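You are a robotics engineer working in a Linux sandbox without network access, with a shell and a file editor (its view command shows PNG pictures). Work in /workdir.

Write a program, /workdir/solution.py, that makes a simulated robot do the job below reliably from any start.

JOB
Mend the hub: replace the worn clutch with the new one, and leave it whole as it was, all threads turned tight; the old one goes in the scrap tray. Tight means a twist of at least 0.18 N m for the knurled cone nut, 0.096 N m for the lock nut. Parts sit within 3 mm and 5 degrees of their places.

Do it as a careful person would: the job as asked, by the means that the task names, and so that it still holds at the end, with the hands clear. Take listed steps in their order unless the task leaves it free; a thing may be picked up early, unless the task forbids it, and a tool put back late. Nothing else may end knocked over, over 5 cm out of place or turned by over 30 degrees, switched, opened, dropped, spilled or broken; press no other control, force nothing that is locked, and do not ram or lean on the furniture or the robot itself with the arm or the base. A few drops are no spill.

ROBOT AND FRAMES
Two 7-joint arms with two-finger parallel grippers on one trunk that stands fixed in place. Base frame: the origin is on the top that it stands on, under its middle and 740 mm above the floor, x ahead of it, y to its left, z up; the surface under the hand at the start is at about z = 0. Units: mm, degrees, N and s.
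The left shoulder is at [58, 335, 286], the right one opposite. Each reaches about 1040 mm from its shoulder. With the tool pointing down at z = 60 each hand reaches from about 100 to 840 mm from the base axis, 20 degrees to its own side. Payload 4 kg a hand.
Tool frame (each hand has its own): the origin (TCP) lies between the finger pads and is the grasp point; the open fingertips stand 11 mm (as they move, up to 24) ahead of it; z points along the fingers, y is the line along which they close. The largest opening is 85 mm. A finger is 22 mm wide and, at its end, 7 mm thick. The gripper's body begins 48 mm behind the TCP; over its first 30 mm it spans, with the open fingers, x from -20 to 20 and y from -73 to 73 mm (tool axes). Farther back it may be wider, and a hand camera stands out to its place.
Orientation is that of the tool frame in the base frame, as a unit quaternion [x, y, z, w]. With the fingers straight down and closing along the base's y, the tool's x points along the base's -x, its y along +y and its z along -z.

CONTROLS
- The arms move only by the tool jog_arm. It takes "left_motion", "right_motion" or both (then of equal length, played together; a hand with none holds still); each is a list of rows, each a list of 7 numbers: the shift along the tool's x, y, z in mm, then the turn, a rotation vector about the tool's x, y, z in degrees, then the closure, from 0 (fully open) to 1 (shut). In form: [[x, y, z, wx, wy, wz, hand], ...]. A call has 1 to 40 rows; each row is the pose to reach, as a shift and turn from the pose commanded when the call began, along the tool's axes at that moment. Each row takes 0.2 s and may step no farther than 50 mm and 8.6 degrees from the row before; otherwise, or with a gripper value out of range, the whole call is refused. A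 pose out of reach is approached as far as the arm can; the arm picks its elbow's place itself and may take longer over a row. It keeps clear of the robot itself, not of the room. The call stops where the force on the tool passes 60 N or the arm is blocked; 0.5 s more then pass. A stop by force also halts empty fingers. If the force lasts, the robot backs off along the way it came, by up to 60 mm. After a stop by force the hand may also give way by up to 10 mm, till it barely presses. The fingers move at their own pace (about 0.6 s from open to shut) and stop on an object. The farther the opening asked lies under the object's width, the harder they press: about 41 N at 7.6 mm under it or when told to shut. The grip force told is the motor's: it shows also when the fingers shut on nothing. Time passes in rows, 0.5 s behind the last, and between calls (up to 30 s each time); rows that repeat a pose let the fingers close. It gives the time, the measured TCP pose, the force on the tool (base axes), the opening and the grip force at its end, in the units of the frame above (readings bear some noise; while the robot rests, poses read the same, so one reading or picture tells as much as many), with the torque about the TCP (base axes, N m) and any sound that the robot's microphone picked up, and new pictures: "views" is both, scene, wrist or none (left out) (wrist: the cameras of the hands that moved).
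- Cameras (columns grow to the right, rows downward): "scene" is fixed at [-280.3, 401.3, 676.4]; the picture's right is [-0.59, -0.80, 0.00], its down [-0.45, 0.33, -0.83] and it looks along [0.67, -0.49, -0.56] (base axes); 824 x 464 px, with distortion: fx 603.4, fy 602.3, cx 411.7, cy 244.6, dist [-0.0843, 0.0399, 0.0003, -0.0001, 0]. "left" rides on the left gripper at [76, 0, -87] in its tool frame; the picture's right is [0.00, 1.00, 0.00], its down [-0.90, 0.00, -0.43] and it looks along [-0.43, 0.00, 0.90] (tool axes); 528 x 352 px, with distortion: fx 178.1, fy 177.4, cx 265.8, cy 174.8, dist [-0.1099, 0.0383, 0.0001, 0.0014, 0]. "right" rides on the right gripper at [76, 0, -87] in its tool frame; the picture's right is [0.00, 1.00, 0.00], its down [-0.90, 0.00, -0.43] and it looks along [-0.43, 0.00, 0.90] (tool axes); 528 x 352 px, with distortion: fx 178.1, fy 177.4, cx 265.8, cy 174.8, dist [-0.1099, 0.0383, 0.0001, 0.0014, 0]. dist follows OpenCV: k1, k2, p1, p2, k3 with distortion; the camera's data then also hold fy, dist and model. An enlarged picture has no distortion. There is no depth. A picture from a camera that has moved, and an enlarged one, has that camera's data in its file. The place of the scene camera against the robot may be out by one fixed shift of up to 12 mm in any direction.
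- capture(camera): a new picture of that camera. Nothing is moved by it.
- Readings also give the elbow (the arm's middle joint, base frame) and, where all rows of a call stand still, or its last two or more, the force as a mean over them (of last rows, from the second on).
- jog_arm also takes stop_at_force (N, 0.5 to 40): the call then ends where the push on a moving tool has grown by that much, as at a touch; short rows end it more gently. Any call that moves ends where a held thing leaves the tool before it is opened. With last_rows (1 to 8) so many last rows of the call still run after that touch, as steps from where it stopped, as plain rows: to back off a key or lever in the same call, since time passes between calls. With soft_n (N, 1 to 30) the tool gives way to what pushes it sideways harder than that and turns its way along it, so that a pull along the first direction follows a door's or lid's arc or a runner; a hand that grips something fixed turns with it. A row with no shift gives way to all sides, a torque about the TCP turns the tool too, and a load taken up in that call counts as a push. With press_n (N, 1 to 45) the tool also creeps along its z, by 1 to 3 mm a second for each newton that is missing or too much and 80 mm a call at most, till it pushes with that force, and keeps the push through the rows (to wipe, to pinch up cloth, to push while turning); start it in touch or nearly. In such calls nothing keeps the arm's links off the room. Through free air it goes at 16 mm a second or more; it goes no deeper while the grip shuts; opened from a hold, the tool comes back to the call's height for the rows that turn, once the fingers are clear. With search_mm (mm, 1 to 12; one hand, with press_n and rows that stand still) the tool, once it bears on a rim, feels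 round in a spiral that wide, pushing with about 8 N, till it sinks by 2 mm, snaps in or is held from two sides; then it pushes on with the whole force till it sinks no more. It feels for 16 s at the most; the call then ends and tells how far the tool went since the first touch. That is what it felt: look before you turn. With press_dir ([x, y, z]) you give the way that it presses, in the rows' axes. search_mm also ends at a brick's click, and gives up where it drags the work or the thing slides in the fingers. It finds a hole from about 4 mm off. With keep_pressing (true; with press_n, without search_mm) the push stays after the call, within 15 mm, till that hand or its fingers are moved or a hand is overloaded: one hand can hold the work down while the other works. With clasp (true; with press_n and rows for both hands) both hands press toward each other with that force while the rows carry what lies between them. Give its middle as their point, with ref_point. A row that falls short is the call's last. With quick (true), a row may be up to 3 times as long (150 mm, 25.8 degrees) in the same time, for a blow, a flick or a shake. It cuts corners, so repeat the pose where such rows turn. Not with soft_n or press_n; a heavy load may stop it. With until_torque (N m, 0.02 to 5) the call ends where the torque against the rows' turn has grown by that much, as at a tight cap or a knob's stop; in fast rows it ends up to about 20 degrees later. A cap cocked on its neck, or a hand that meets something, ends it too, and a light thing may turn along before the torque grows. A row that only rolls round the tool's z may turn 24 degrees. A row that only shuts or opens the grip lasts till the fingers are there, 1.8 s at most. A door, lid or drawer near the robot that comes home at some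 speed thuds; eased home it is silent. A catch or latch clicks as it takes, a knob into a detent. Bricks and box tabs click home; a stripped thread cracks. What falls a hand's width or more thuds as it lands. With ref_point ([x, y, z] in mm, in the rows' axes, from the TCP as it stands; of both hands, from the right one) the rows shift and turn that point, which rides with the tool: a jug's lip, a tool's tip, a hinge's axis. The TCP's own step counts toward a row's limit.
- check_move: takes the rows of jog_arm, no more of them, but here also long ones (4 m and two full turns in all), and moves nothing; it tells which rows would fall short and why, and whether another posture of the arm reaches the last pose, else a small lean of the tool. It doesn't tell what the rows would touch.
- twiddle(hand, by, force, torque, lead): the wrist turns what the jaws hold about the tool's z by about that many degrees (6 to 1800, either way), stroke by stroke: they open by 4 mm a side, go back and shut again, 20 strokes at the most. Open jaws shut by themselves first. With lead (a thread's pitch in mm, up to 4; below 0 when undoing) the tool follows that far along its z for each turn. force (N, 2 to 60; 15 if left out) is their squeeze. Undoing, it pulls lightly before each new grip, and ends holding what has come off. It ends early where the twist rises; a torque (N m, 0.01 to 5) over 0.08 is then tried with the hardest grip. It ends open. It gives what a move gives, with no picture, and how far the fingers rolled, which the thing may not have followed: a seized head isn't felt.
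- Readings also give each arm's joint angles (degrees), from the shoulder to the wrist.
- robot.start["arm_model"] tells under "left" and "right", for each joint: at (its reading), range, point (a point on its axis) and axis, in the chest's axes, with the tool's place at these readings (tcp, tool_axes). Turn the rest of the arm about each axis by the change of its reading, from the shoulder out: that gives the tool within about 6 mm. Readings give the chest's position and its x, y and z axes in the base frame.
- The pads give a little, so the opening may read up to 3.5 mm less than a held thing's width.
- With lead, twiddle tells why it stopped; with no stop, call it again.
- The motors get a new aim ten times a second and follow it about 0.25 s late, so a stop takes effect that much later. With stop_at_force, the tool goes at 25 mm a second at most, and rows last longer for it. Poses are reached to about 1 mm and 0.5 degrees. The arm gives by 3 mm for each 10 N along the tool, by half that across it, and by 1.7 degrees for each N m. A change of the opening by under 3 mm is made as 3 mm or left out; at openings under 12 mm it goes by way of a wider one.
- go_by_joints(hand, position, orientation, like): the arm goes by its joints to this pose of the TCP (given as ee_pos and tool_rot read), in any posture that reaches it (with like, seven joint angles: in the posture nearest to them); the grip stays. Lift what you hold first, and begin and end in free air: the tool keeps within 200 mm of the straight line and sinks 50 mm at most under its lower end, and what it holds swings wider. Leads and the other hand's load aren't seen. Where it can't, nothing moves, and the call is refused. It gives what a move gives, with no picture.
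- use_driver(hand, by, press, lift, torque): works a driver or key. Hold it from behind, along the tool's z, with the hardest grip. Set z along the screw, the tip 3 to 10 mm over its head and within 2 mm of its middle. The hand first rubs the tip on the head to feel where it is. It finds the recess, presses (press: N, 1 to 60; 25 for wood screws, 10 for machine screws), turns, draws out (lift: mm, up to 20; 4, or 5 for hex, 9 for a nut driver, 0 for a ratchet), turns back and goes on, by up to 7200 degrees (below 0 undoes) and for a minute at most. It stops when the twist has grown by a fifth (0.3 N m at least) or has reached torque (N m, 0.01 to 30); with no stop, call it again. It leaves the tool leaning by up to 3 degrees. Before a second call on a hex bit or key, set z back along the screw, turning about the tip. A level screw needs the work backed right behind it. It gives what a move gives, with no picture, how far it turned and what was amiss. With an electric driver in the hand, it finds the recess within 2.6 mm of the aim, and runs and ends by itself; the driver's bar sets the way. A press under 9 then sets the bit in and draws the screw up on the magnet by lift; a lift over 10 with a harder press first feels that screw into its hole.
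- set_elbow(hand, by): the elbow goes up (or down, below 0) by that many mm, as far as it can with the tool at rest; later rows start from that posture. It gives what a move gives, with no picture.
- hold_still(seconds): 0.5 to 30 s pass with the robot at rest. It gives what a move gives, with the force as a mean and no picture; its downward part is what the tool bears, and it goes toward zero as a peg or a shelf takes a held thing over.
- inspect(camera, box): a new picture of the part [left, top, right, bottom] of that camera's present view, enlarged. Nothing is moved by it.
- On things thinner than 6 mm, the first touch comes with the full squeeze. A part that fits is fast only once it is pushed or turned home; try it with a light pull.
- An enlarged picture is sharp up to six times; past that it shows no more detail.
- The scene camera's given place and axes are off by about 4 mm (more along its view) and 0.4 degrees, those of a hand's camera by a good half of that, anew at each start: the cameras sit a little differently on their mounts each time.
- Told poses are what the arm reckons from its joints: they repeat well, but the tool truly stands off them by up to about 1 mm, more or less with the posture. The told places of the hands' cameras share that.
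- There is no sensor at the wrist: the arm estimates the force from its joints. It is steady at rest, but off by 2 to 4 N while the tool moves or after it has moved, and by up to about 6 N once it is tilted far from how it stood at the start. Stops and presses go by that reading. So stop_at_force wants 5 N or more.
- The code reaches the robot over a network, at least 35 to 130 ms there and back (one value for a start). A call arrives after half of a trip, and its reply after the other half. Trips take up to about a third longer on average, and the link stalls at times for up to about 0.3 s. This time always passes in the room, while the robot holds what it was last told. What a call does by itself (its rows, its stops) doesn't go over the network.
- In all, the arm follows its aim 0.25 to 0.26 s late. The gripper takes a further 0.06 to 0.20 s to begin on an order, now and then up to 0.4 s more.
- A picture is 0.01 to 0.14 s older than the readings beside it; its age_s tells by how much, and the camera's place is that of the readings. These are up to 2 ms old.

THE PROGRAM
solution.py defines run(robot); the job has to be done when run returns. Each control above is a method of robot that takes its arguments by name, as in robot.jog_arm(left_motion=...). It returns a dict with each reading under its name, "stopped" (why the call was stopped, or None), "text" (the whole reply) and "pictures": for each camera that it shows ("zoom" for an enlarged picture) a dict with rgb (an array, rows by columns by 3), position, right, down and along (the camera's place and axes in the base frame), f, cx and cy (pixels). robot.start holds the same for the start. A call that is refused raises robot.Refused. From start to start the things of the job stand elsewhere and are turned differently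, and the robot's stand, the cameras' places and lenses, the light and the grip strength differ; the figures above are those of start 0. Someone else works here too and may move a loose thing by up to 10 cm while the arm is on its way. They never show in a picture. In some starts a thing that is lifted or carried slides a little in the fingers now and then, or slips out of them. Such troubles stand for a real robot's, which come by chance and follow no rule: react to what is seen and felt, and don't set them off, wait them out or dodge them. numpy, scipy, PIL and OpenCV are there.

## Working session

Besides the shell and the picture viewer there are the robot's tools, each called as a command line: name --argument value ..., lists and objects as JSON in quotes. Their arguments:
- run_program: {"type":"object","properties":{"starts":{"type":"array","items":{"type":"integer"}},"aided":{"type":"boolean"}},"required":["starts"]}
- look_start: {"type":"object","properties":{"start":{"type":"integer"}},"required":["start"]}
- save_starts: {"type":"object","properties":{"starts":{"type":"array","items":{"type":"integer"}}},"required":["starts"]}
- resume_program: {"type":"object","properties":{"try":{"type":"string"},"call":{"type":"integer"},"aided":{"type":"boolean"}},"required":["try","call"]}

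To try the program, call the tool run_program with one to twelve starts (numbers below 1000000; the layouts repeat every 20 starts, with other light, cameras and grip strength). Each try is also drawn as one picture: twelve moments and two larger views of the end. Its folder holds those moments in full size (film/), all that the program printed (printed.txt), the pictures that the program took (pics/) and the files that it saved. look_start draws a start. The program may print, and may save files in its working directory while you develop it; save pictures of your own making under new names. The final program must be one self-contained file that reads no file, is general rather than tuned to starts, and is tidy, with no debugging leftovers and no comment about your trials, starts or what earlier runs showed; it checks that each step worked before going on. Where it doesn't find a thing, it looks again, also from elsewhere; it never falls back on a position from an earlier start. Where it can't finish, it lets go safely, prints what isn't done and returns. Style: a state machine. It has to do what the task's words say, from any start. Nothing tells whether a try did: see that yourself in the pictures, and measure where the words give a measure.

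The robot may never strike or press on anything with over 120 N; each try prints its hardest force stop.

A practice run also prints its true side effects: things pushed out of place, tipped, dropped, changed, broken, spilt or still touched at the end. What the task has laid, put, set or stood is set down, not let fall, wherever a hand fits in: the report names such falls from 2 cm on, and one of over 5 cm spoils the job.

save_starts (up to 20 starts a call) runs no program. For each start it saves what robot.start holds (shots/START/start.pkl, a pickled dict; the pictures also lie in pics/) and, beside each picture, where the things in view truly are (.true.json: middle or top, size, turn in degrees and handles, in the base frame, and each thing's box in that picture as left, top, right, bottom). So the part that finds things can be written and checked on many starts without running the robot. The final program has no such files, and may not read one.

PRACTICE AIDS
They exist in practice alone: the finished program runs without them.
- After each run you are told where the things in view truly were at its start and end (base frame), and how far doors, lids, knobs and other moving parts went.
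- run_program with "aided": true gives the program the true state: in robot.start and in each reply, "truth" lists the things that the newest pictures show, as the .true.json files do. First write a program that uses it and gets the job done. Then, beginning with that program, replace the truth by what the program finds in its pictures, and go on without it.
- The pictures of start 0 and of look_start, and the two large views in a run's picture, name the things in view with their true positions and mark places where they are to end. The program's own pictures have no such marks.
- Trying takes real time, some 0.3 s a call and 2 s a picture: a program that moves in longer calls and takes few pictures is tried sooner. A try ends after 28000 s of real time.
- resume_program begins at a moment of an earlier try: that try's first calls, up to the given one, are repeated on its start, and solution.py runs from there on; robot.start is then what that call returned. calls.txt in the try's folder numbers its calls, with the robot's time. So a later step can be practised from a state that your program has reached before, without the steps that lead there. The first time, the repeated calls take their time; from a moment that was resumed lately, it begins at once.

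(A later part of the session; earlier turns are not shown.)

```bash
cd /workdir; cat dev/src/00_head.py dev/src/10_view.py dev/src/20_fit.py
```

```text
"""Mend the coaster hub: swap its worn clutch for the new one and scrap the old.

The job is a state machine (class Job). Lengths are in mm, angles in degrees, forces in N.
"""
from dataclasses import dataclass

import cv2
import numpy as np
from scipy import ndimage
from scipy.optimize import least_squares
from scipy.spatial.transform import Rotation

UP = np.array([0.0, 0.0, 1.0])


class Trouble(Exception):
    """A step went wrong; the job may still go on."""


# ---------------------------------------------------------------- geometry

def wrap(angle, period=360.0):
    return (angle + period / 2) % period - period / 2


def heading(angle):
    angle = np.radians(angle)
    return np.stack([np.cos(angle), np.sin(angle), 0 * angle], -1)


def unit(vectors):
    return vectors / np.maximum(np.linalg.norm(vectors, axis=-1, keepdims=True), 1e-9)


def bearing(vector):
    return np.degrees(np.arctan2(vector[1], vector[0]))


def turn(rotvec):
    return Rotation.from_rotvec(np.array(rotvec, float), degrees=True).as_matrix()


def rotvec_of(matrix):
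    return Rotation.from_matrix(matrix).as_rotvec(degrees=True)


def at(xy, z):
    return np.array([xy[0], xy[1], z], float)


def distance(a, b):
    """The distance between two places as seen from above."""
    return float(np.hypot(a[0] - b[0], a[1] - b[1]))


def pointing_down(yaw, lean=0.0):
    """Tool axes with the camera toward `yaw` and the wrist leaning away from it by `lean`."""
    return np.column_stack([heading(yaw), heading(yaw - 90), -UP]) @ turn([0, lean, 0])


def yaw_of(tool):
    return bearing(tool[:, 1]) + 90


@dataclass
class Pose:
    """A frame: its origin and its axes as columns."""
    pos: np.ndarray
    rot: np.ndarray

    def __mul__(self, inner):
        return Pose(self.pos + self.rot @ inner.pos, self.rot @ inner.rot)

    def inverse(self):
        return Pose(-self.rot.T @ self.pos, self.rot.T)

    def place(self, points):
        return self.pos + np.asarray(points, float) @ self.rot.T

    def shifted(self, shift):
        return Pose(self.pos + shift, self.rot)

    def varied(self, change):
        """Shifted and turned in its own axes by six numbers."""
        return self * Pose(np.array(change[:3], float), turn(change[3:]))

    @property
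    def axis(self):
        return self.rot[:, 2]

    @property
    def spin(self):
        return bearing(self.rot[:, 0])

    @property
    def tilt(self):
        return float(np.degrees(np.arccos(np.clip(self.rot[2, 2], -1, 1))))


def upright(xy, z=0.0, spin=0.0):
    return Pose(at(xy, z), turn([0, 0, spin]))


# ---------------------------------------------------------------- pictures

class View:
    """A picture with its camera. `mount` corrects the told place of the camera."""

    def __init__(self, picture, mount=None):
        self.rgb = np.asarray(picture["rgb"])
        self.size = np.array(self.rgb.shape[1::-1])
        self.focal = np.array([picture["f"], picture.get("fy", picture["f"])])
        self.centre = np.array([picture["cx"], picture["cy"]])
        self.dist = picture.get("dist")
        axes = np.column_stack([picture["right"], picture["down"], picture["along"]])
        self.told = Pose(np.array(picture["position"], float), Rotation.from_matrix(axes).as_matrix())
        self.pose = self.told if mount is None else self.told * mount
        self.covered = np.zeros(self.rgb.shape[:2], np.uint8)
        self.tensors = {}

    def pixels(self, points):
        """Where points of the base frame show; far outside the picture if they don't."""
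        return self.project((np.asarray(points, float) - self.pose.pos) @ self.pose.rot)

    def project(self, local):
        flat = local[..., :2] / np.maximum(local[..., 2:], 1.0)
        if self.dist is not None:
            k1, k2, p1, p2, k3 = self.dist
            flat = np.clip(flat, -4, 4)
            x, y = flat[..., 0], flat[..., 1]
            r2 = x * x + y * y
            gain = 1 + r2 * (k1 + r2 * (k2 + r2 * k3))
            flat = np.stack([x * gain + 2 * p1 * x * y + p2 * (r2 + 2 * x * x),
                             y * gain + 2 * p2 * x * y + p1 * (r2 + 2 * y * y)], -1)
        return flat * self.focal + self.centre

    def shows(self, points, border=0):
        pixels = self.pixels(points)
        return np.all((pixels >= border) & (pixels <= self.size - 1 - border), axis=-1)

    def read(self, layer, points):
        """A layer of the picture where the points show; zero outside."""
        return sample(layer, self.pixels(points))

    def scale(self, point):
        """Pixels per mm at a point."""
        return self.focal[0] / max((point - self.pose.pos) @ self.pose.axis, 1.0)

    def cover(self, corners):
        """Mark the pixels behind a convex body as of no use."""
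        hull = cv2.convexHull(np.clip(self.pixels(corners), -1e4, 1e4).astype(np.int32))
        cv2.fillConvexPoly(self.covered, hull, 1)

    def tensor(self, blur):
        """Per pixel the squared colour gradient: its size, and its way as a doubled angle."""
        if blur not in self.tensors:
            shade = cv2.GaussianBlur(np.log(self.rgb.astype(np.float32) + 30), (0, 0), blur)
            gx, gy = (cv2.Sobel(shade, cv2.CV_32F, *way) * blur / 8 for way in ((1, 0), (0, 1)))
            self.tensors[blur] = np.dstack([(gx * gx + gy * gy).sum(2), (gx * gx - gy * gy).sum(2),
                                            (2 * gx * gy).sum(2)])
        return self.tensors[blur]


def sample(layer, pixels):
    grid = np.clip(pixels, -1e4, 1e4).astype(np.float32)
    grid = grid.reshape(grid.shape[0], -1, 2)
    values = cv2.remap(layer.astype(np.float32, copy=False), grid, None, cv2.INTER_LINEAR)
    return values.reshape(pixels.shape[:-1] + layer.shape[2:])


def disc(radius):
    reach = int(np.ceil(radius))
    return (np.hypot(*np.mgrid[-reach:reach + 1, -reach:reach + 1]) <= radius).astype(np.uint8)


class Colours:
    """A picture's pixels sorted by colour, judged against the wood of the table in it."""

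    def __init__(self, view):
        rgb = cv2.GaussianBlur(view.rgb.astype(np.float32), (0, 0), 0.8) + 6
        red, green, blue = np.log(rgb).transpose(2, 0, 1)
        self.light = (red + green) / 2
        self.warmth = self.light - blue
        self.redness = red - green
        ground = np.stack(np.meshgrid(np.arange(80, 520, 8.0), np.arange(-400, 300, 8.0), [0.0]), -1)[:, :, 0]
        seen = view.read(np.dstack([self.light, self.warmth, self.redness]), ground)[view.shows(ground)]
        woody = seen[(seen[:, 0] > 4.2) & (seen[:, 1] > 0.25) & (seen[:, 2] < 0.5)]
        light, warmth, redness = np.median(woody, axis=0) if len(woody) > 30 else (5.1, 0.5, 0.2)
        self.light = self.light - light
        self.warmth = self.warmth - warmth
        self.redness = self.redness - redness
        self.wood = ((self.warmth > -0.45 * warmth) & (self.warmth < 0.5) & (self.light > -0.75)
                     & (np.abs(self.redness - 0.3 * self.warmth) < 0.11))
        self.red = (self.redness > 0.45) & (self.warmth < 0.5)
        self.blue = (self.redness < -0.45) & (self.warmth < -0.7)
        self.black = self.light < -0.9
        self.brass = (self.warmth > 0.3) & (self.redness < 0.4)
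        around = np.log(cv2.medianBlur(view.rgb, 41).astype(np.float32) + 6)
        self.odd = np.minimum(np.linalg.norm(np.log(rgb) - around, axis=2) / 0.6, 1)


# ---------------------------------------------------------------- shapes and their edges in pictures

@dataclass(frozen=True)
class Section:
    """A slice of a turned part; `sides` is 6 for a hexagon, more for teeth, 0 if it is round."""
    bottom: float
    top: float
    radius: float
    taper: float = 0.0
    sides: int = 0

    def radius_at(self, height, angle):
        radius = self.radius + self.taper * (height - self.bottom)
        if not self.sides:
            return radius + 0 * angle
        off = np.abs(wrap(angle, 360 / self.sides))
        if self.sides == 6:
            return radius / np.cos(np.radians(off))
        return radius * np.interp(off * self.sides / 180, [0.13, 0.78, 1.0], [1.0, 0.845, 0.835])

    def rim(self, height):
        count = 12 * self.sides or 12 * round(2 + self.radius / 4)
        angles = (np.arange(count) + 0.5) * 360 / count
        before, after = (self.radius_at(height, a)[:, None] * heading(a) for a in (angles - 0.1, angles + 0.1))
        return (before + after) / 2 + height * UP, unit(after - before)

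    def outline(self, eye):
        """The two lines where the sight from `eye` grazes a round section."""
        cosine = self.radius_at(eye[2], 0.0) / max(np.hypot(eye[0], eye[1]), 1e-6)
        if self.sides or abs(cosine) >= 1:
            return []
        heights = np.arange(self.bottom + 1, self.top - 0.5, 2.0)[:, None]
        outs = [heading(bearing(eye) + side * np.degrees(np.arccos(cosine))) for side in (-1, 1)]
        return [(self.radius_at(heights, 0.0) * out + heights * UP, 0 * heights + unit(UP + self.taper * out))
                for out in outs]


class Shape:
    """A turned part standing on its foot, given by sections of its outside and of its bore."""

    def __init__(self, outside, bore=()):
        self.outside, self.bore = outside, bore
        self.height = max(section.top for section in outside)
        self.radius = max(section.radius for section in outside)
        self.sides = max(section.sides for section in outside)
        self.rims = list({(height, round(section.radius_at(height, 0.0), 1)): section.rim(height)
                          for section in (*outside, *bore) for height in (section.bottom, section.top)}.values())

    def contains(self, points):
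        height, radius = points[..., 2], np.hypot(points[..., 0], points[..., 1])
        angle = np.degrees(np.arctan2(points[..., 1], points[..., 0]))
        inside = np.zeros(height.shape, bool)
        for section in self.outside:
            inside |= ((height >= section.bottom) & (height <= section.top)
                       & (radius < section.radius_at(height, angle) - 0.05))
        for section in self.bore:
            inside &= ((height < section.bottom) | (height > section.top)
                       | (radius > section.radius_at(height, angle) + 0.05))
        return inside

    def hides(self, points, eye):
        steps = np.concatenate([np.arange(0.4, 6, 0.8), np.arange(7, 90, 2.0)])
        return self.contains(points[:, None] + unit(eye - points)[:, None] * steps[:, None]).any(axis=1)

    def edges(self, eye):
        """Points and tangents of the rims and outlines that show from `eye`."""
        lines = self.rims + [line for section in self.outside for line in section.outline(eye)]
        points, tangents = (np.concatenate(arrays) for arrays in zip(*lines))
        shown = ~self.hides(points, eye)
        return points[shown], tangents[shown]


class Sighting:
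    """The edges that a shape should show in a view. `blinds` are other (shape, pose) in the way."""

    def __init__(self, view, shape, pose, blinds=()):
        self.view = view
        points, tangents = shape.edges(pose.inverse().place(view.pose.pos))
        placed = pose.place(points)
        shown = view.shows(placed, 3) & (view.read(view.covered, placed) == 0)
        for other, where in blinds:
            back = where.inverse()
            shown &= ~other.hides(back.place(placed), back.place(view.pose.pos))
        self.points, self.tangents = points[shown], tangents[shown]

    def pixels(self, pose):
        return self.view.pixels(pose.place(self.points))

    def normals(self, pose):
        along = unit(self.view.pixels(pose.place(self.points + 0.1 * self.tangents)) - self.pixels(pose))
        return along[:, ::-1] * [1, -1]

    def response(self, pixels, normals, blur):
        """The gradient across each edge, and how clearly it is an edge of that way (up to 1)."""
        size, first, second = np.moveaxis(sample(self.view.tensor(blur), pixels), -1, 0)
        nx, ny = normals.T
        aligned = first * (nx * nx - ny * ny) + second * 2 * nx * ny
        return np.sqrt(np.maximum(size + aligned, 0) / 2), aligned / (size + 0.03 ** 2)

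    def scores(self, pose, shifts, blur):
        """How well the edges match with the pose shifted by each of `shifts`."""
        if len(self.points) < 12:
            return np.zeros(len(shifts))
        pixels = self.view.pixels(pose.place(self.points) + shifts[:, None])
        return self.response(pixels, self.normals(pose), blur)[1].mean(axis=1)

    def match(self, pose, reach):
        """The nearest edge of the picture for each point: its pixel, normal and clearness."""
        pixels, normals = self.pixels(pose), self.normals(pose)
        offsets = np.arange(-reach - 0.5, reach + 0.6, 0.5)
        across, clear = self.response(pixels + offsets[:, None, None] * normals, normals, 1.0)
        before, middle, after = across[:-2], across[1:-1], across[2:]
        merit = ((middle > before) & (middle >= after)) * np.clip(clear[1:-1], 0, 1)
        best = np.argmax(merit * middle ** 0.3 * np.exp(-(offsets[1:-1, None] / reach) ** 2), axis=0)
        before, middle, after, merit = (a[best, np.arange(len(best))] for a in (before, middle, after, merit))
        offset = offsets[1:-1][best] + 0.25 * (after - before) / np.maximum(2 * middle - before - after, 1e-9)
        return pixels + np.where(merit > 0, offset, 0)[:, None] * normals, normals, merit


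def fit(sightings, poses, spread, reaches=(6, 4, 2.5, 2)):
    """Find the numbers with which `poses(numbers)` puts each sighting's edges on its picture's.

    `spread` is how far each number may be from zero. Gives the numbers and each sighting's match.
    """
    numbers, spread = np.zeros(len(spread)), np.array(spread, float)
    if min(len(sighting.points) for sighting in sightings) < 12:
        return numbers, np.zeros(len(sightings))
    for reach in reaches:
        matches = [sighting.match(pose, reach) for sighting, pose in zip(sightings, poses(numbers))]
        targets, normals, merits = (np.concatenate(arrays) for arrays in zip(*matches))

        def misses(trial):
            pixels = np.concatenate([s.pixels(pose) for s, pose in zip(sightings, poses(trial))])
            return ((pixels - targets) * normals).sum(axis=1)

        miss = misses(numbers)
        slopes = np.column_stack([(misses(numbers + 0.01 * way) - miss) / 0.01 for way in np.eye(len(spread))])
        step = np.zeros(len(spread))
        for _ in range(6):
            weights = 0.1 * merits / (1 + ((miss + slopes @ step) / (0.35 * reach)) ** 2)
            step = -np.linalg.solve(slopes.T * weights @ slopes + np.diag(spread ** -2),
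                                    slopes.T * weights @ miss + numbers * spread ** -2)
        numbers = numbers + step
    agreed = merits * np.exp(-(misses(numbers) / 1.5) ** 2)
    ends = np.cumsum([len(sighting.points) for sighting in sightings])[:-1]
    return numbers, np.array([share.mean() for share in np.split(agreed, ends)])


def spots(reach, step):
    """Level shifts on a grid within a circle."""
    line = np.arange(-np.ceil(reach / step), np.ceil(reach / step) + 1) * step
    grid = np.stack(np.meshgrid(line, line, [0.0]), -1).reshape(-1, 3)
    return grid[np.linalg.norm(grid, axis=1) <= reach + step / 2]


def search(view, shape, guesses, reach, blinds=()):
    """The best match of a shape near any of the guessed poses, shifted on the level."""
    scale = view.scale(guesses[0].pos)
    blur = max(1.0, round(scale * min(1.0, shape.radius / 15)) * 0.5)
    shifts = spots(reach, 1.6 * blur / scale)
    best, best_score = guesses[0], -1.0
    for guess in guesses:
        sighting = Sighting(view, shape, guess, blinds)
        if shape.sides > 6:
            sighting.points, sighting.tangents = sighting.points[::2], sighting.tangents[::2]
        scores = sighting.scores(guess, shifts, blur)
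        if scores.max() > best_score:
            best, best_score = guess.shifted(shifts[scores.argmax()]), scores.max()
    return best, best_score


def spins(shape, pose):
    """The pose turned about its axis in steps, if the shape has corners that tell them apart."""
    count = 8 if shape.sides else 1
    return [pose.varied([0, 0, 0, 0, 0, 360 / max(shape.sides, 1) * k / count]) for k in range(count)]


def refine(view, shape, guess, spread, blinds=(), axes=np.eye(3)):
    """The pose near `guess` that fits best, and its match. `spread`: three shifts, three turns."""
    middle = guess.place(shape.height / 2 * UP)

    def poses(numbers):
        rot = turn(axes @ numbers[3:])
        return [Pose(middle + axes @ numbers[:3] + rot @ (guess.pos - middle), rot @ guess.rot)]

    numbers, match = fit([Sighting(view, shape, guess, blinds)], poses, spread)
    return poses(numbers)[0], float(match[0])
```

```bash
cd /workdir; cat dev/src/25_parts.py dev/src/30_table.py dev/src/40_arm.py
```

```text
# ---------------------------------------------------------------- the hub's parts

@dataclass(frozen=True)
class Grip:
    """How a standing part is held: `point` of the tool lies on its axis, `height` over its foot."""
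    height: float
    lean: float = 0.0
    point: tuple = (0.0, 0.0, 0.0)

    def tool(self, foot, yaw):
        rot = pointing_down(yaw, self.lean)
        return Pose(foot + self.height * UP - rot @ self.point, rot)


@dataclass(frozen=True, eq=False)
class Part:
    """`seat` is the height of its foot in the hub, `width` what the fingers read on it."""
    name: str
    shape: Shape
    seat: float
    width: float
    grip: Grip


AXLE_TOP = 154.0
THREAD_TURNS = 6
PITCH = 1.0
AXLE = Shape([Section(0, AXLE_TOP - 1.5, 4.5), Section(AXLE_TOP - 1.5, AXLE_TOP, 4.5, taper=-1)])
SLEEVE = Shape([Section(0, 22, 17)], [Section(0, 22, 6)])
SLEEVE_SEAT = 45.0

# The axle is too long for the hand to reach a clutch from straight above, so the hand leans.
CLUTCH_GRIP = Grip(10, lean=35, point=(-4.5, 0, 19))
CLUTCH_TOP_GRIP = Grip(27)

LOCK_NUT = Part("lock nut", Shape([Section(0, 10, 9.5, sides=6)], [Section(0, 10, 5.0)]), 140, 18.9, Grip(25.8))
CONE_NUT = Part("cone nut", Shape([Section(0, 1.3, 9.25), Section(1.3, 12, 12.6)], [Section(0, 12, 5.0)]),
                128, 24.8, Grip(25.8))
SPROCKET = Part("sprocket", Shape([Section(0, 15, 12.75), Section(15, 18.5, 21),
                                   Section(18.5, 21.5, 38.6, sides=18), Section(21.5, 31.6, 17.5)],
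                                  [Section(0, 32, 5.5)]), 96, 34.9, Grip(46.5))
SHELL = Part("shell", Shape([Section(0, 6, 22.5), Section(6, 9, 30.5), Section(9, 61, 21.5),
                             Section(61, 64, 30.5), Section(64, 73.6, 22.5)],
                            [Section(0, 58, 18.5), Section(58, 72.5, 13.5), Section(72.5, 74, 13.5, taper=1)]),
             37, 44.9, Grip(87.5))
NEW_CLUTCH = Part("new clutch", Shape([Section(0, 13, 16.3), Section(13, 24, 16.3, taper=-0.28)],
                                      [Section(0, 24, 5.5)]), 67, 31.6, CLUTCH_GRIP)
WORN_CLUTCH = Part("worn clutch", Shape([Section(0, 13, 16.3), Section(13, 24, 16.3, taper=-0.38)],
                                        [Section(0, 24, 5.5)]), 67, 31.6, CLUTCH_GRIP)
NUTS = (CONE_NUT, LOCK_NUT)
MENDED = (NEW_CLUTCH, SHELL, SPROCKET, CONE_NUT, LOCK_NUT)

TRAY_SIZE, TRAY_RIM, TRAY_FLOOR = (110, 130), 28.0, 4.0


# ---------------------------------------------------------------- the table

class Table:
    """What stands on the table, carved out of pictures: space seen against bare wood is empty."""
    CELL = 10.0
    XS, YS, ZS = np.arange(-200, 800, CELL), np.arange(-600, 550, CELL), np.arange(0, 290, CELL)
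    GROUND = np.stack(np.meshgrid(XS, YS, [0.0], indexing="ij"), -1)[:, :, 0]

    def __init__(self):
        self.space = np.stack(np.meshgrid(self.XS, self.YS, self.ZS, indexing="ij"), -1)
        self.empty = np.zeros(self.space.shape[:3], bool)
        self.ceiling = np.full(self.GROUND.shape[:2], np.inf)
        self.views = []
        self.heights = self.room = None

    def add(self, view):
        colours = Colours(view)
        self.views.append((view, colours))
        labels, _ = ndimage.label(cv2.morphologyEx(colours.wood.astype(np.uint8), cv2.MORPH_OPEN, disc(2)))
        large = np.bincount(labels.ravel()) > 400
        large[0] = False
        self.empty |= view.read(large[labels], self.space) > 0.9
        self.rebuild()

    def cap(self, cells, height):
        """Take these cells as no higher than this: what stands there is known by itself."""
        self.ceiling[cells] = height
        self.rebuild()

    def rebuild(self):
        heights = np.minimum(np.cumprod(~self.empty, axis=2).sum(axis=2) * self.CELL, self.ceiling)
        x, y = self.GROUND[..., 0], np.abs(self.GROUND[..., 1])
        mast = np.select([(x <= 20) & (y <= 20), (x <= 70) & (y <= 30), np.hypot(x, y) <= 50], [500, 115, 85])
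        self.heights = np.maximum(heights, mast)
        solid = np.arange(0, 600, self.CELL) < self.heights[..., None]
        self.room = ndimage.distance_transform_edt(~solid) * self.CELL - self.CELL / 2

    def within(self, xy, radius):
        return np.hypot(self.GROUND[..., 0] - xy[0], self.GROUND[..., 1] - xy[1]) <= radius

    def evidence(self, colour, height, since=0):
        """Per cell, the share of the views that show this colour at that height over it."""
        points, views = self.GROUND + height * UP, self.views[since:]
        votes = sum(view.read(getattr(colours, colour) * (view.covered == 0), points) for view, colours in views)
        return votes / np.maximum(sum(view.read(view.covered == 0, points) for view, _ in views), 2.5)

    def peaks(self, scores, apart, least):
        """The places of the highest scores, best first."""
        scores = scores.copy()
        while scores.max() > least:
            place = self.GROUND[np.unravel_index(scores.argmax(), scores.shape)]
            scores[self.within(place, apart)] = least
            yield place

    def clearance(self, points, posts):
        """How far points are from what stands here and from `posts`, each (place, radius, top)."""
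        cells = (points - [self.XS[0], self.YS[0], 0]) / self.CELL
        room = ndimage.map_coordinates(self.room, np.moveaxis(cells, -1, 0), order=1, mode="nearest")
        for place, radius, top in posts:
            aside = np.linalg.norm(points[..., :2] - place[:2], axis=-1) - radius
            room = np.minimum(room, np.hypot(np.maximum(aside, 0), np.maximum(points[..., 2] - top, 0)))
        return room


# ---------------------------------------------------------------- an arm

FULL_OPENING = 85.0
ROLL_RANGE = 155.0
CAMERA = np.array([76.0, 0.0, -87.0])


def fingertip(width):
    """How far the fingertips stand ahead of the TCP; the fingers swing on 57 mm links."""
    return np.sqrt(57.15 ** 2 - (width / 2 - 5.5) ** 2) - 33.15


def closure(width):
    return float(np.clip(1 - width / FULL_OPENING, 0, 1))


def hand_balls(width):
    """Balls (x, y, z, radius) in the tool frame that fill the hand and the wrist."""
    half = width / 2
    fingers = [(x, side * y, z, radius) for side in (-1, 1) for x, y, z, radius in (
        (-6, half + 4, fingertip(width) - 6, 6), (6, half + 4, fingertip(width) - 6, 6),
        (0, half + 6, -5, 13), (0, half + 12, -25, 18), (0, 0.5 * half + 28, -60, 26))]
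    wrist = [(0, 0, z, 46) for z in range(-100, -330, -45)]
    return np.array(fingers + wrist + [(*CAMERA, 28), (45, 0, -120, 35), (45, 0, -175, 35)], float)


class Arm:
    """One arm. `aim` is the pose last commanded, from which the rows of a call count."""

    def __init__(self, robot, side):
        self.robot, self.side = robot, side
        self.reading = robot.start
        self.shoulder = np.add(robot.start["chest position"], robot.start["arm_model"][side]["point"][1])
        self.shoulder[:2] = robot.start["arm_model"][side]["point"][0][:2]
        self.aim = self.pose
        self.opening = self.width
        self.loaded = False
        self.roll = self.read("joint angles")[6] * (1 if side == "right" else -1)
        self.roll += wrap(self.roll_of(self.aim) - self.roll)
        self.lens = dict(robot.start["pictures"][side])
        self.told_mount = self.aim.inverse() * View(self.lens).told
        self.mount = None

    def read(self, name):
        return self.reading[f"{self.side}_{name}"]

    @property
    def pose(self):
        return Pose(np.array(self.read("ee_pos"), float), Rotation.from_quat(self.read("tool_rot")).as_matrix())

    @property
    def width(self):
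        return self.read("width")

    @property
    def holds(self):
        return self.read("grip_force") > 4 and self.width > self.opening + 2

    def azimuth(self, place):
        return bearing(place - self.shoulder)

    def roll_of(self, pose):
        """How far the tool is turned from its camera facing away from the shoulder."""
        roll = wrap(yaw_of(pose.rot) - self.azimuth(pose.pos))
        return roll if abs(roll) <= ROLL_RANGE + 1 else self.roll + wrap(roll - self.roll)

    def reaches(self, pose):
        wrist = pose.place([0, 0, -310])
        return 262 < np.linalg.norm(wrist - self.shoulder) < 705 and abs(self.roll_of(pose)) <= ROLL_RANGE

    # -- moving

    def motion(self, rows):
        return {self.side + "_motion": [[*map(float, shift), *map(float, spin), closure(opening)]
                                        for shift, spin, opening in rows]}

    def jog(self, rows, **options):
        """Play rows of (shift, turn, opening); tells whether the last pose was reached."""
        start, (shift, spin, self.opening) = self.aim, rows[-1]
        goal = start.varied([*shift, *spin])
        self.reading = self.robot.jog_arm(**self.motion(rows), **options)
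        pose, stopped = self.pose, self.reading["stopped"] or ""
        miss = goal.inverse() * pose
        arrived = not stopped and np.linalg.norm(miss.pos) < 5 and np.linalg.norm(rotvec_of(miss.rot)) < 3
        if "on the row's line" in stopped:
            along = unit(goal.pos - start.pos)
            self.aim = Pose(start.pos + along * (along @ (pose.pos - start.pos)), goal.rot)
        else:
            self.aim = goal if arrived else pose
        self.roll = self.roll_of(self.aim)
        if self.loaded and not self.holds:
            raise Trouble("the part has left the fingers")
        return arrived

    def rows_to(self, poses):
        """Rows for poses that follow one another; the turn may grow past half a circle."""
        rows, last = [], np.zeros(3)
        for pose in poses:
            step = self.aim.inverse() * pose
            spin = rotvec_of(step.rot)
            last = min((spin, spin - 360 * unit(spin)), key=lambda other: np.linalg.norm(other - last))
            rows.append((step.pos, last, self.opening))
        return rows

    def way(self, start, goal, stride, swivel=8.2):
        """Poses from `start` to `goal`; the tool turns the way that its wrist has room for."""
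        swing = self.azimuth(goal.pos) + self.roll_of(goal) - self.azimuth(start.pos) - self.roll_of(start)
        rest = rotvec_of((turn(swing * UP) @ start.rot).T @ goal.rot)
        length, angle = np.linalg.norm(goal.pos - start.pos), abs(swing) + np.linalg.norm(rest)
        count = int(max(length / stride, angle / swivel)) + 1
        return [Pose(start.pos + share * (goal.pos - start.pos),
                     turn(share * swing * UP) @ start.rot @ turn(share * rest))
                for share in np.arange(1, count + 1) / count]

    def can_pass(self, corners):
        legs = zip([self.aim, *corners], corners)
        poses = [pose for start, goal in legs for pose in self.way(start, goal, 400, 45)]
        return "fall short" not in self.robot.check_move(**self.motion(self.rows_to(poses)))["text"]

    def move(self, goal, stride=40.0, **options):
        """Go straight to `goal`; tells whether it got there."""
        poses = self.way(self.aim, goal, stride)
        count = 40 if np.allclose(self.aim.rot, goal.rot, atol=0.1) else 18
        return all(self.jog(self.rows_to(poses[k:k + count]), **options) for k in range(0, len(poses), count))

    def go(self, goal, stride=40.0):
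        if not self.move(goal, stride):
            raise Trouble(f"the {self.side} arm stopped short: {self.reading['stopped'] or 'no room'}")

    def feel(self, goal, force):
        """Go to `goal` slowly, but stop at a touch; tells whether it got there."""
        return self.move(goal, stride=5, stop_at_force=force)

    def rest(self):
        self.reading = self.robot.hold_still(seconds=0.5)

    def swing(self, place, roll, joints):
        """Go by the joints to an upright posture: the elbow high, the tool straight down."""
        goal = Pose(place, pointing_down(self.azimuth(place) + roll))
        self.reading = self.robot.go_by_joints(hand=self.side, position=place.tolist(), like=joints,
                                               orientation=Rotation.from_matrix(goal.rot).as_quat().tolist())
        self.aim = goal if np.linalg.norm(self.pose.pos - place) < 3 else self.pose
        self.roll = self.roll_of(self.aim)

    def spin(self, angle):
        """Turn about the tool's z; clockwise from above is positive."""
        count = int(abs(angle) / 23.9) + 1
        if not self.jog([((0, 0, 0), (0, 0, angle * (k + 1) / count), self.opening) for k in range(count)]):
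            raise Trouble("the wrist can't turn")

    def fingers(self, opening):
        if abs(opening - self.opening) > 0.5:
            self.jog([((0, 0, 0), (0, 0, 0), opening)])

    # -- seeing

    def view(self, picture):
        """A picture of this hand's camera, with the fingers marked."""
        view = View(picture, self.mount)
        tool = view.told * self.told_mount.inverse()
        half, tip = self.width / 2, fingertip(self.width)
        for side in (-1, 1):
            for xs, ys, zs in (((-12, 12), (half - 0.3, half + 9), (tip - 39, tip + 0.5)),
                               ((-16, 16), (half + 3, half + 26), (-45, tip - 22))):
                view.cover(tool.place([(x, side * y, z) for x in xs for y in ys for z in zs]))
        view.cover(tool.place([(x, y, z) for x in (-22, 22) for y in (-75, 75) for z in (-75, -55)]))
        return view

    def camera(self):
        """This hand's camera as it stands now, without a new picture."""
        told = self.pose * self.told_mount
        right, down, along = told.rot.T
        return self.view({**self.lens, "position": told.pos, "right": right, "down": down, "along": along})

    def capture(self):
        self.rest()
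        return self.view(self.robot.capture(camera=self.side)["pictures"][self.side])

    def zoom(self, point, reach):
        """An enlarged picture of all within `reach` of a point."""
        camera = self.camera()
        half = np.minimum(np.array([1.5, 1.0]) * reach * camera.scale(point), camera.size / 2)
        middle = np.clip(camera.pixels(point), half, camera.size - half)
        box = [int(round(edge)) for edge in (*(middle - half), *(middle + half))]
        return self.view(self.robot.inspect(camera=self.side, box=box)["pictures"]["zoom"])
```

```bash
cd /workdir; cat dev/src/50_bench.py
```

```text
# ---------------------------------------------------------------- the bench: where things are, and ways among them

HOVER = 55.0
ANY_YAW = np.arange(0, 360, 10.0)
GOOD_MATCH = 0.33


class Bench:
    """The working arm with all that is known of the things around it."""

    def __init__(self, arm):
        self.arm = arm
        self.table = Table()
        self.hub = None
        self.brake_arm = []
        self.tray = None
        self.places = {}
        self.held = None
        self.hold = None

    # -- room

    def posts(self, without=()):
        """The known things as upright cylinders: (place, radius, top)."""
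        posts = []
        for part, pose in self.places.items():
            if part not in without:
                shape = part.shape
                middle = pose.place(shape.height / 2 * UP)
                if abs(pose.axis[2]) > 0.95:
                    posts.append((middle, shape.radius, middle[2] + shape.height / 2))
                else:
                    posts.append((middle, np.hypot(shape.radius, shape.height / 2), middle[2] + shape.radius))
        if self.tray is not None and "tray" not in without:
            posts += [(self.tray.place([x, y, 0]), 35, TRAY_RIM) for x in (-27, 27) for y in (-37, 0, 37)]
        if self.hub is not None and "hub" not in without:
            posts += [(self.hub, 6, AXLE_TOP), (self.hub, 20, 67)] + [(place, 20, 38) for place in self.brake_arm]
        return posts

    def room(self, poses, width, without=()):
        """For each pose of the tool, the clearance of each ball of the hand and its load."""
        balls = hand_balls(width)
        if self.held:
            shape = self.held.shape
            heights = np.linspace(0.3, 0.7, 2) * shape.height
            balls = np.vstack([balls, [[*self.hold.place(z * UP), shape.radius + 5] for z in heights]])
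        points = np.array([pose.place(balls[:, :3]) for pose in poses])
        return self.table.clearance(points, self.posts(without)) - balls[:, 3]

    def ranked(self, poses, width, without=()):
        """The poses that the arm reaches from above, the roomiest first, each with its clearance."""
        ranked = []
        for pose in filter(self.arm.reaches, poses):
            room = self.room([pose.shifted(rise * UP) for rise in (0, 40, 100)], width, without)
            roll = self.arm.roll_of(pose)
            cost = (np.maximum(35 - room, 0) ** 2).sum() / 100 + abs(roll - self.arm.roll) / 100 + (roll / 110) ** 4
            ranked.append((cost, float(room.min()), pose))
        return [entry[1:] for entry in sorted(ranked, key=lambda entry: entry[0])]

    def route(self, goal):
        """The corners of a way up, across at the lowest level that is clear, and down."""
        arm = self.arm
        lowest = max(arm.aim.pos[2], goal.pos[2])
        for level in np.arange(lowest, max(lowest + 1, 470), 25):
            start, end = (Pose(at(pose.pos, level), pose.rot) for pose in (arm.aim, goal))
            if self.room([start] + arm.way(start, end, 20), arm.opening).min() > 18:
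                break
        return [start, end, goal]

    def travel(self, goal):
        arm = self.arm
        for pose in self.route(goal):
            if np.linalg.norm(pose.pos - arm.aim.pos) > 0.2 or not np.allclose(pose.rot, arm.aim.rot, atol=0.002):
                arm.go(pose)

    def choose(self, ranked, height):
        """The first of the ranked poses that the arm can really take by way of that height over it."""
        for _, pose in ranked[:24]:
            if self.arm.can_pass(self.route(pose.shifted(height * UP)) + [pose]):
                return pose
        return None

    def hover(self, ranked, height=HOVER):
        """Go over the best of the ranked poses, and give that pose."""
        pose = self.choose(ranked, height)
        if pose is None:
            raise Trouble("the hand can't get there")
        self.travel(pose.shifted(height * UP))
        return pose

    def free_spot(self, part):
        """A bare place near the hub, in easy reach, with room for the hand on all sides."""
        ground = self.table.GROUND
        room = np.minimum(self.table.clearance(ground, self.posts([part])),
                          self.table.clearance(ground + 120 * UP, []) - 30)
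        reach = np.linalg.norm(ground[..., :2] - self.arm.shoulder[:2], axis=-1)
        score = np.minimum(room - part.shape.radius / 2, 80) - 0.12 * np.linalg.norm(ground - self.hub, axis=-1)
        score[(reach < 290) | (reach > 610) | (ground[..., 0] < 100) | (np.abs(ground[..., 1]) > 330)] = -np.inf
        return ground[np.unravel_index(score.argmax(), score.shape)]

    # -- looking

    def look_from(self, place, height, lean=12.0):
        """Put the camera over a place, with the TCP at that height or more, and add its picture to the map."""
        for level in (height, height + 60, height + 120):
            rots = [pointing_down(yaw, lean) for yaw in ANY_YAW[::2]]
            ranked = self.ranked([Pose(at(place - rot @ CAMERA, level), rot) for rot in rots], self.arm.opening)
            pose = self.choose([entry for entry in ranked if entry[0] > 10][:8], 0)
            if pose is not None:
                self.travel(pose)
                view = self.arm.capture()
                self.table.add(view)
                return view
        return None

    def odd_spots(self, part, since=0):
        """Places where the map's views agree on a small thing that isn't known."""
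        table = self.table
        odd = table.evidence("odd", min(part.shape.height, 30) * 0.8, since)
        scores = ndimage.gaussian_filter(odd, part.shape.radius / 22) - 0.7 * ndimage.median_filter(odd, 9)
        known = [(place, radius, 60) for place, radius, top in self.posts([part, "tray"]) if top != 38]
        scores *= (table.clearance(table.GROUND + 45 * UP, known) > 8) & table.within(self.hub, 480)
        return list(table.peaks(scores, 45, 0.15))

    def blinds(self, part, foot):
        """What hides a part that sits on the hub."""
        above = [(other.shape, upright(foot, other.seat, pose.spin))
                 for other, pose in self.places.items() if self.on_hub(pose) and other.seat > part.seat]
        return above + [(AXLE, upright(foot))]

    def on_hub(self, pose):
        return self.hub is not None and distance(pose.pos, self.hub) < 6

    def sight(self, part, guess, reach, rise=1.0, view=None):
        """Look for a part near a guess; gives its pose and how well it matches."""
        shape = part.shape
        view = view or self.arm.zoom(guess.place(0.7 * shape.height * UP), shape.radius + reach + 8)
        blinds = self.blinds(part, guess.pos) if self.on_hub(guess) else ()
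        pose, _ = search(view, shape, spins(shape, guess), reach, blinds)
        blinds = self.blinds(part, pose.pos) if self.on_hub(guess) else ()
        return refine(view, shape, pose, [2, 2, rise, 0.3, 0.3, 4 if shape.sides else 0.01], blinds)

    def sight_held(self):
        """Look how the held part sits in the fingers."""
        arm, shape = self.arm, self.held.shape
        tool = arm.pose
        guess = tool * self.hold
        view = arm.zoom(guess.place(0.7 * shape.height * UP), shape.radius + 14)
        pose, _ = search(view, shape, [guess], 8)
        pose, match = refine(view, shape, pose, [2, 0.5, 2, 0.5, 3, 3 if shape.sides else 0.01], axes=tool.rot)
        return tool.inverse() * pose, match

    def sight_tray(self, view, near):
        """Lay the tray's outline over the red in a view; gives its pose and the share that is red."""
        cell, line = 2.5, np.arange(-220, 221, 2.5)
        plane = at(near, TRAY_RIM) + np.stack(np.meshgrid(line, line, [0.0], indexing="ij"), -1)[:, :, 0]
        red = view.read((2.0 * Colours(view).red - 1) * (view.covered == 0), plane)
        patch = plane[52:-52, 52:-52] - at(near, TRAY_RIM)
        best = (-np.inf,)
        for spin in range(0, 180, 5):
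            outline = np.all(np.abs(patch @ turn(spin * UP))[..., :2] <= np.divide(TRAY_SIZE, 2), axis=-1)
            share = cv2.filter2D(red, -1, outline.astype(np.float32), borderType=cv2.BORDER_CONSTANT) / outline.sum()
            if share.max() > best[0]:
                best = (float(share.max()), upright(plane[np.unravel_index(share.argmax(), share.shape)], 0, spin))
        return best[1], best[0]

    def calibrate(self, sights):
        """From the same parts seen at several turns of the wrist: the hub's axis and the camera's true seat."""
        def misses(numbers):
            mount = upright((0, 0)).varied(numbers[:6])
            rows = [numbers[:6] / [2, 2, 3, 0.25, 0.25, 0.25]]
            for view, part, pose in sights:
                mark = 0.7 * part.shape.height
                seen = view.pose.inverse().place(pose.place(mark * UP))
                miss = (view.told * mount).inverse().place(at(numbers[6:], part.seat + mark)) - seen
                depth = miss @ unit(seen)
                rows += [(miss - depth * unit(seen)) / 0.3, [depth * part.shape.radius / 25]]
            return np.concatenate(rows)

        result = least_squares(misses, [0] * 6 + list(sights[-1][2].pos[:2]), loss="soft_l1")
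        self.arm.mount = upright((0, 0)).varied(result.x[:6])
        self.hub = at(result.x[6:], 0)
        return float(np.sqrt(np.mean(result.fun ** 2)))
```

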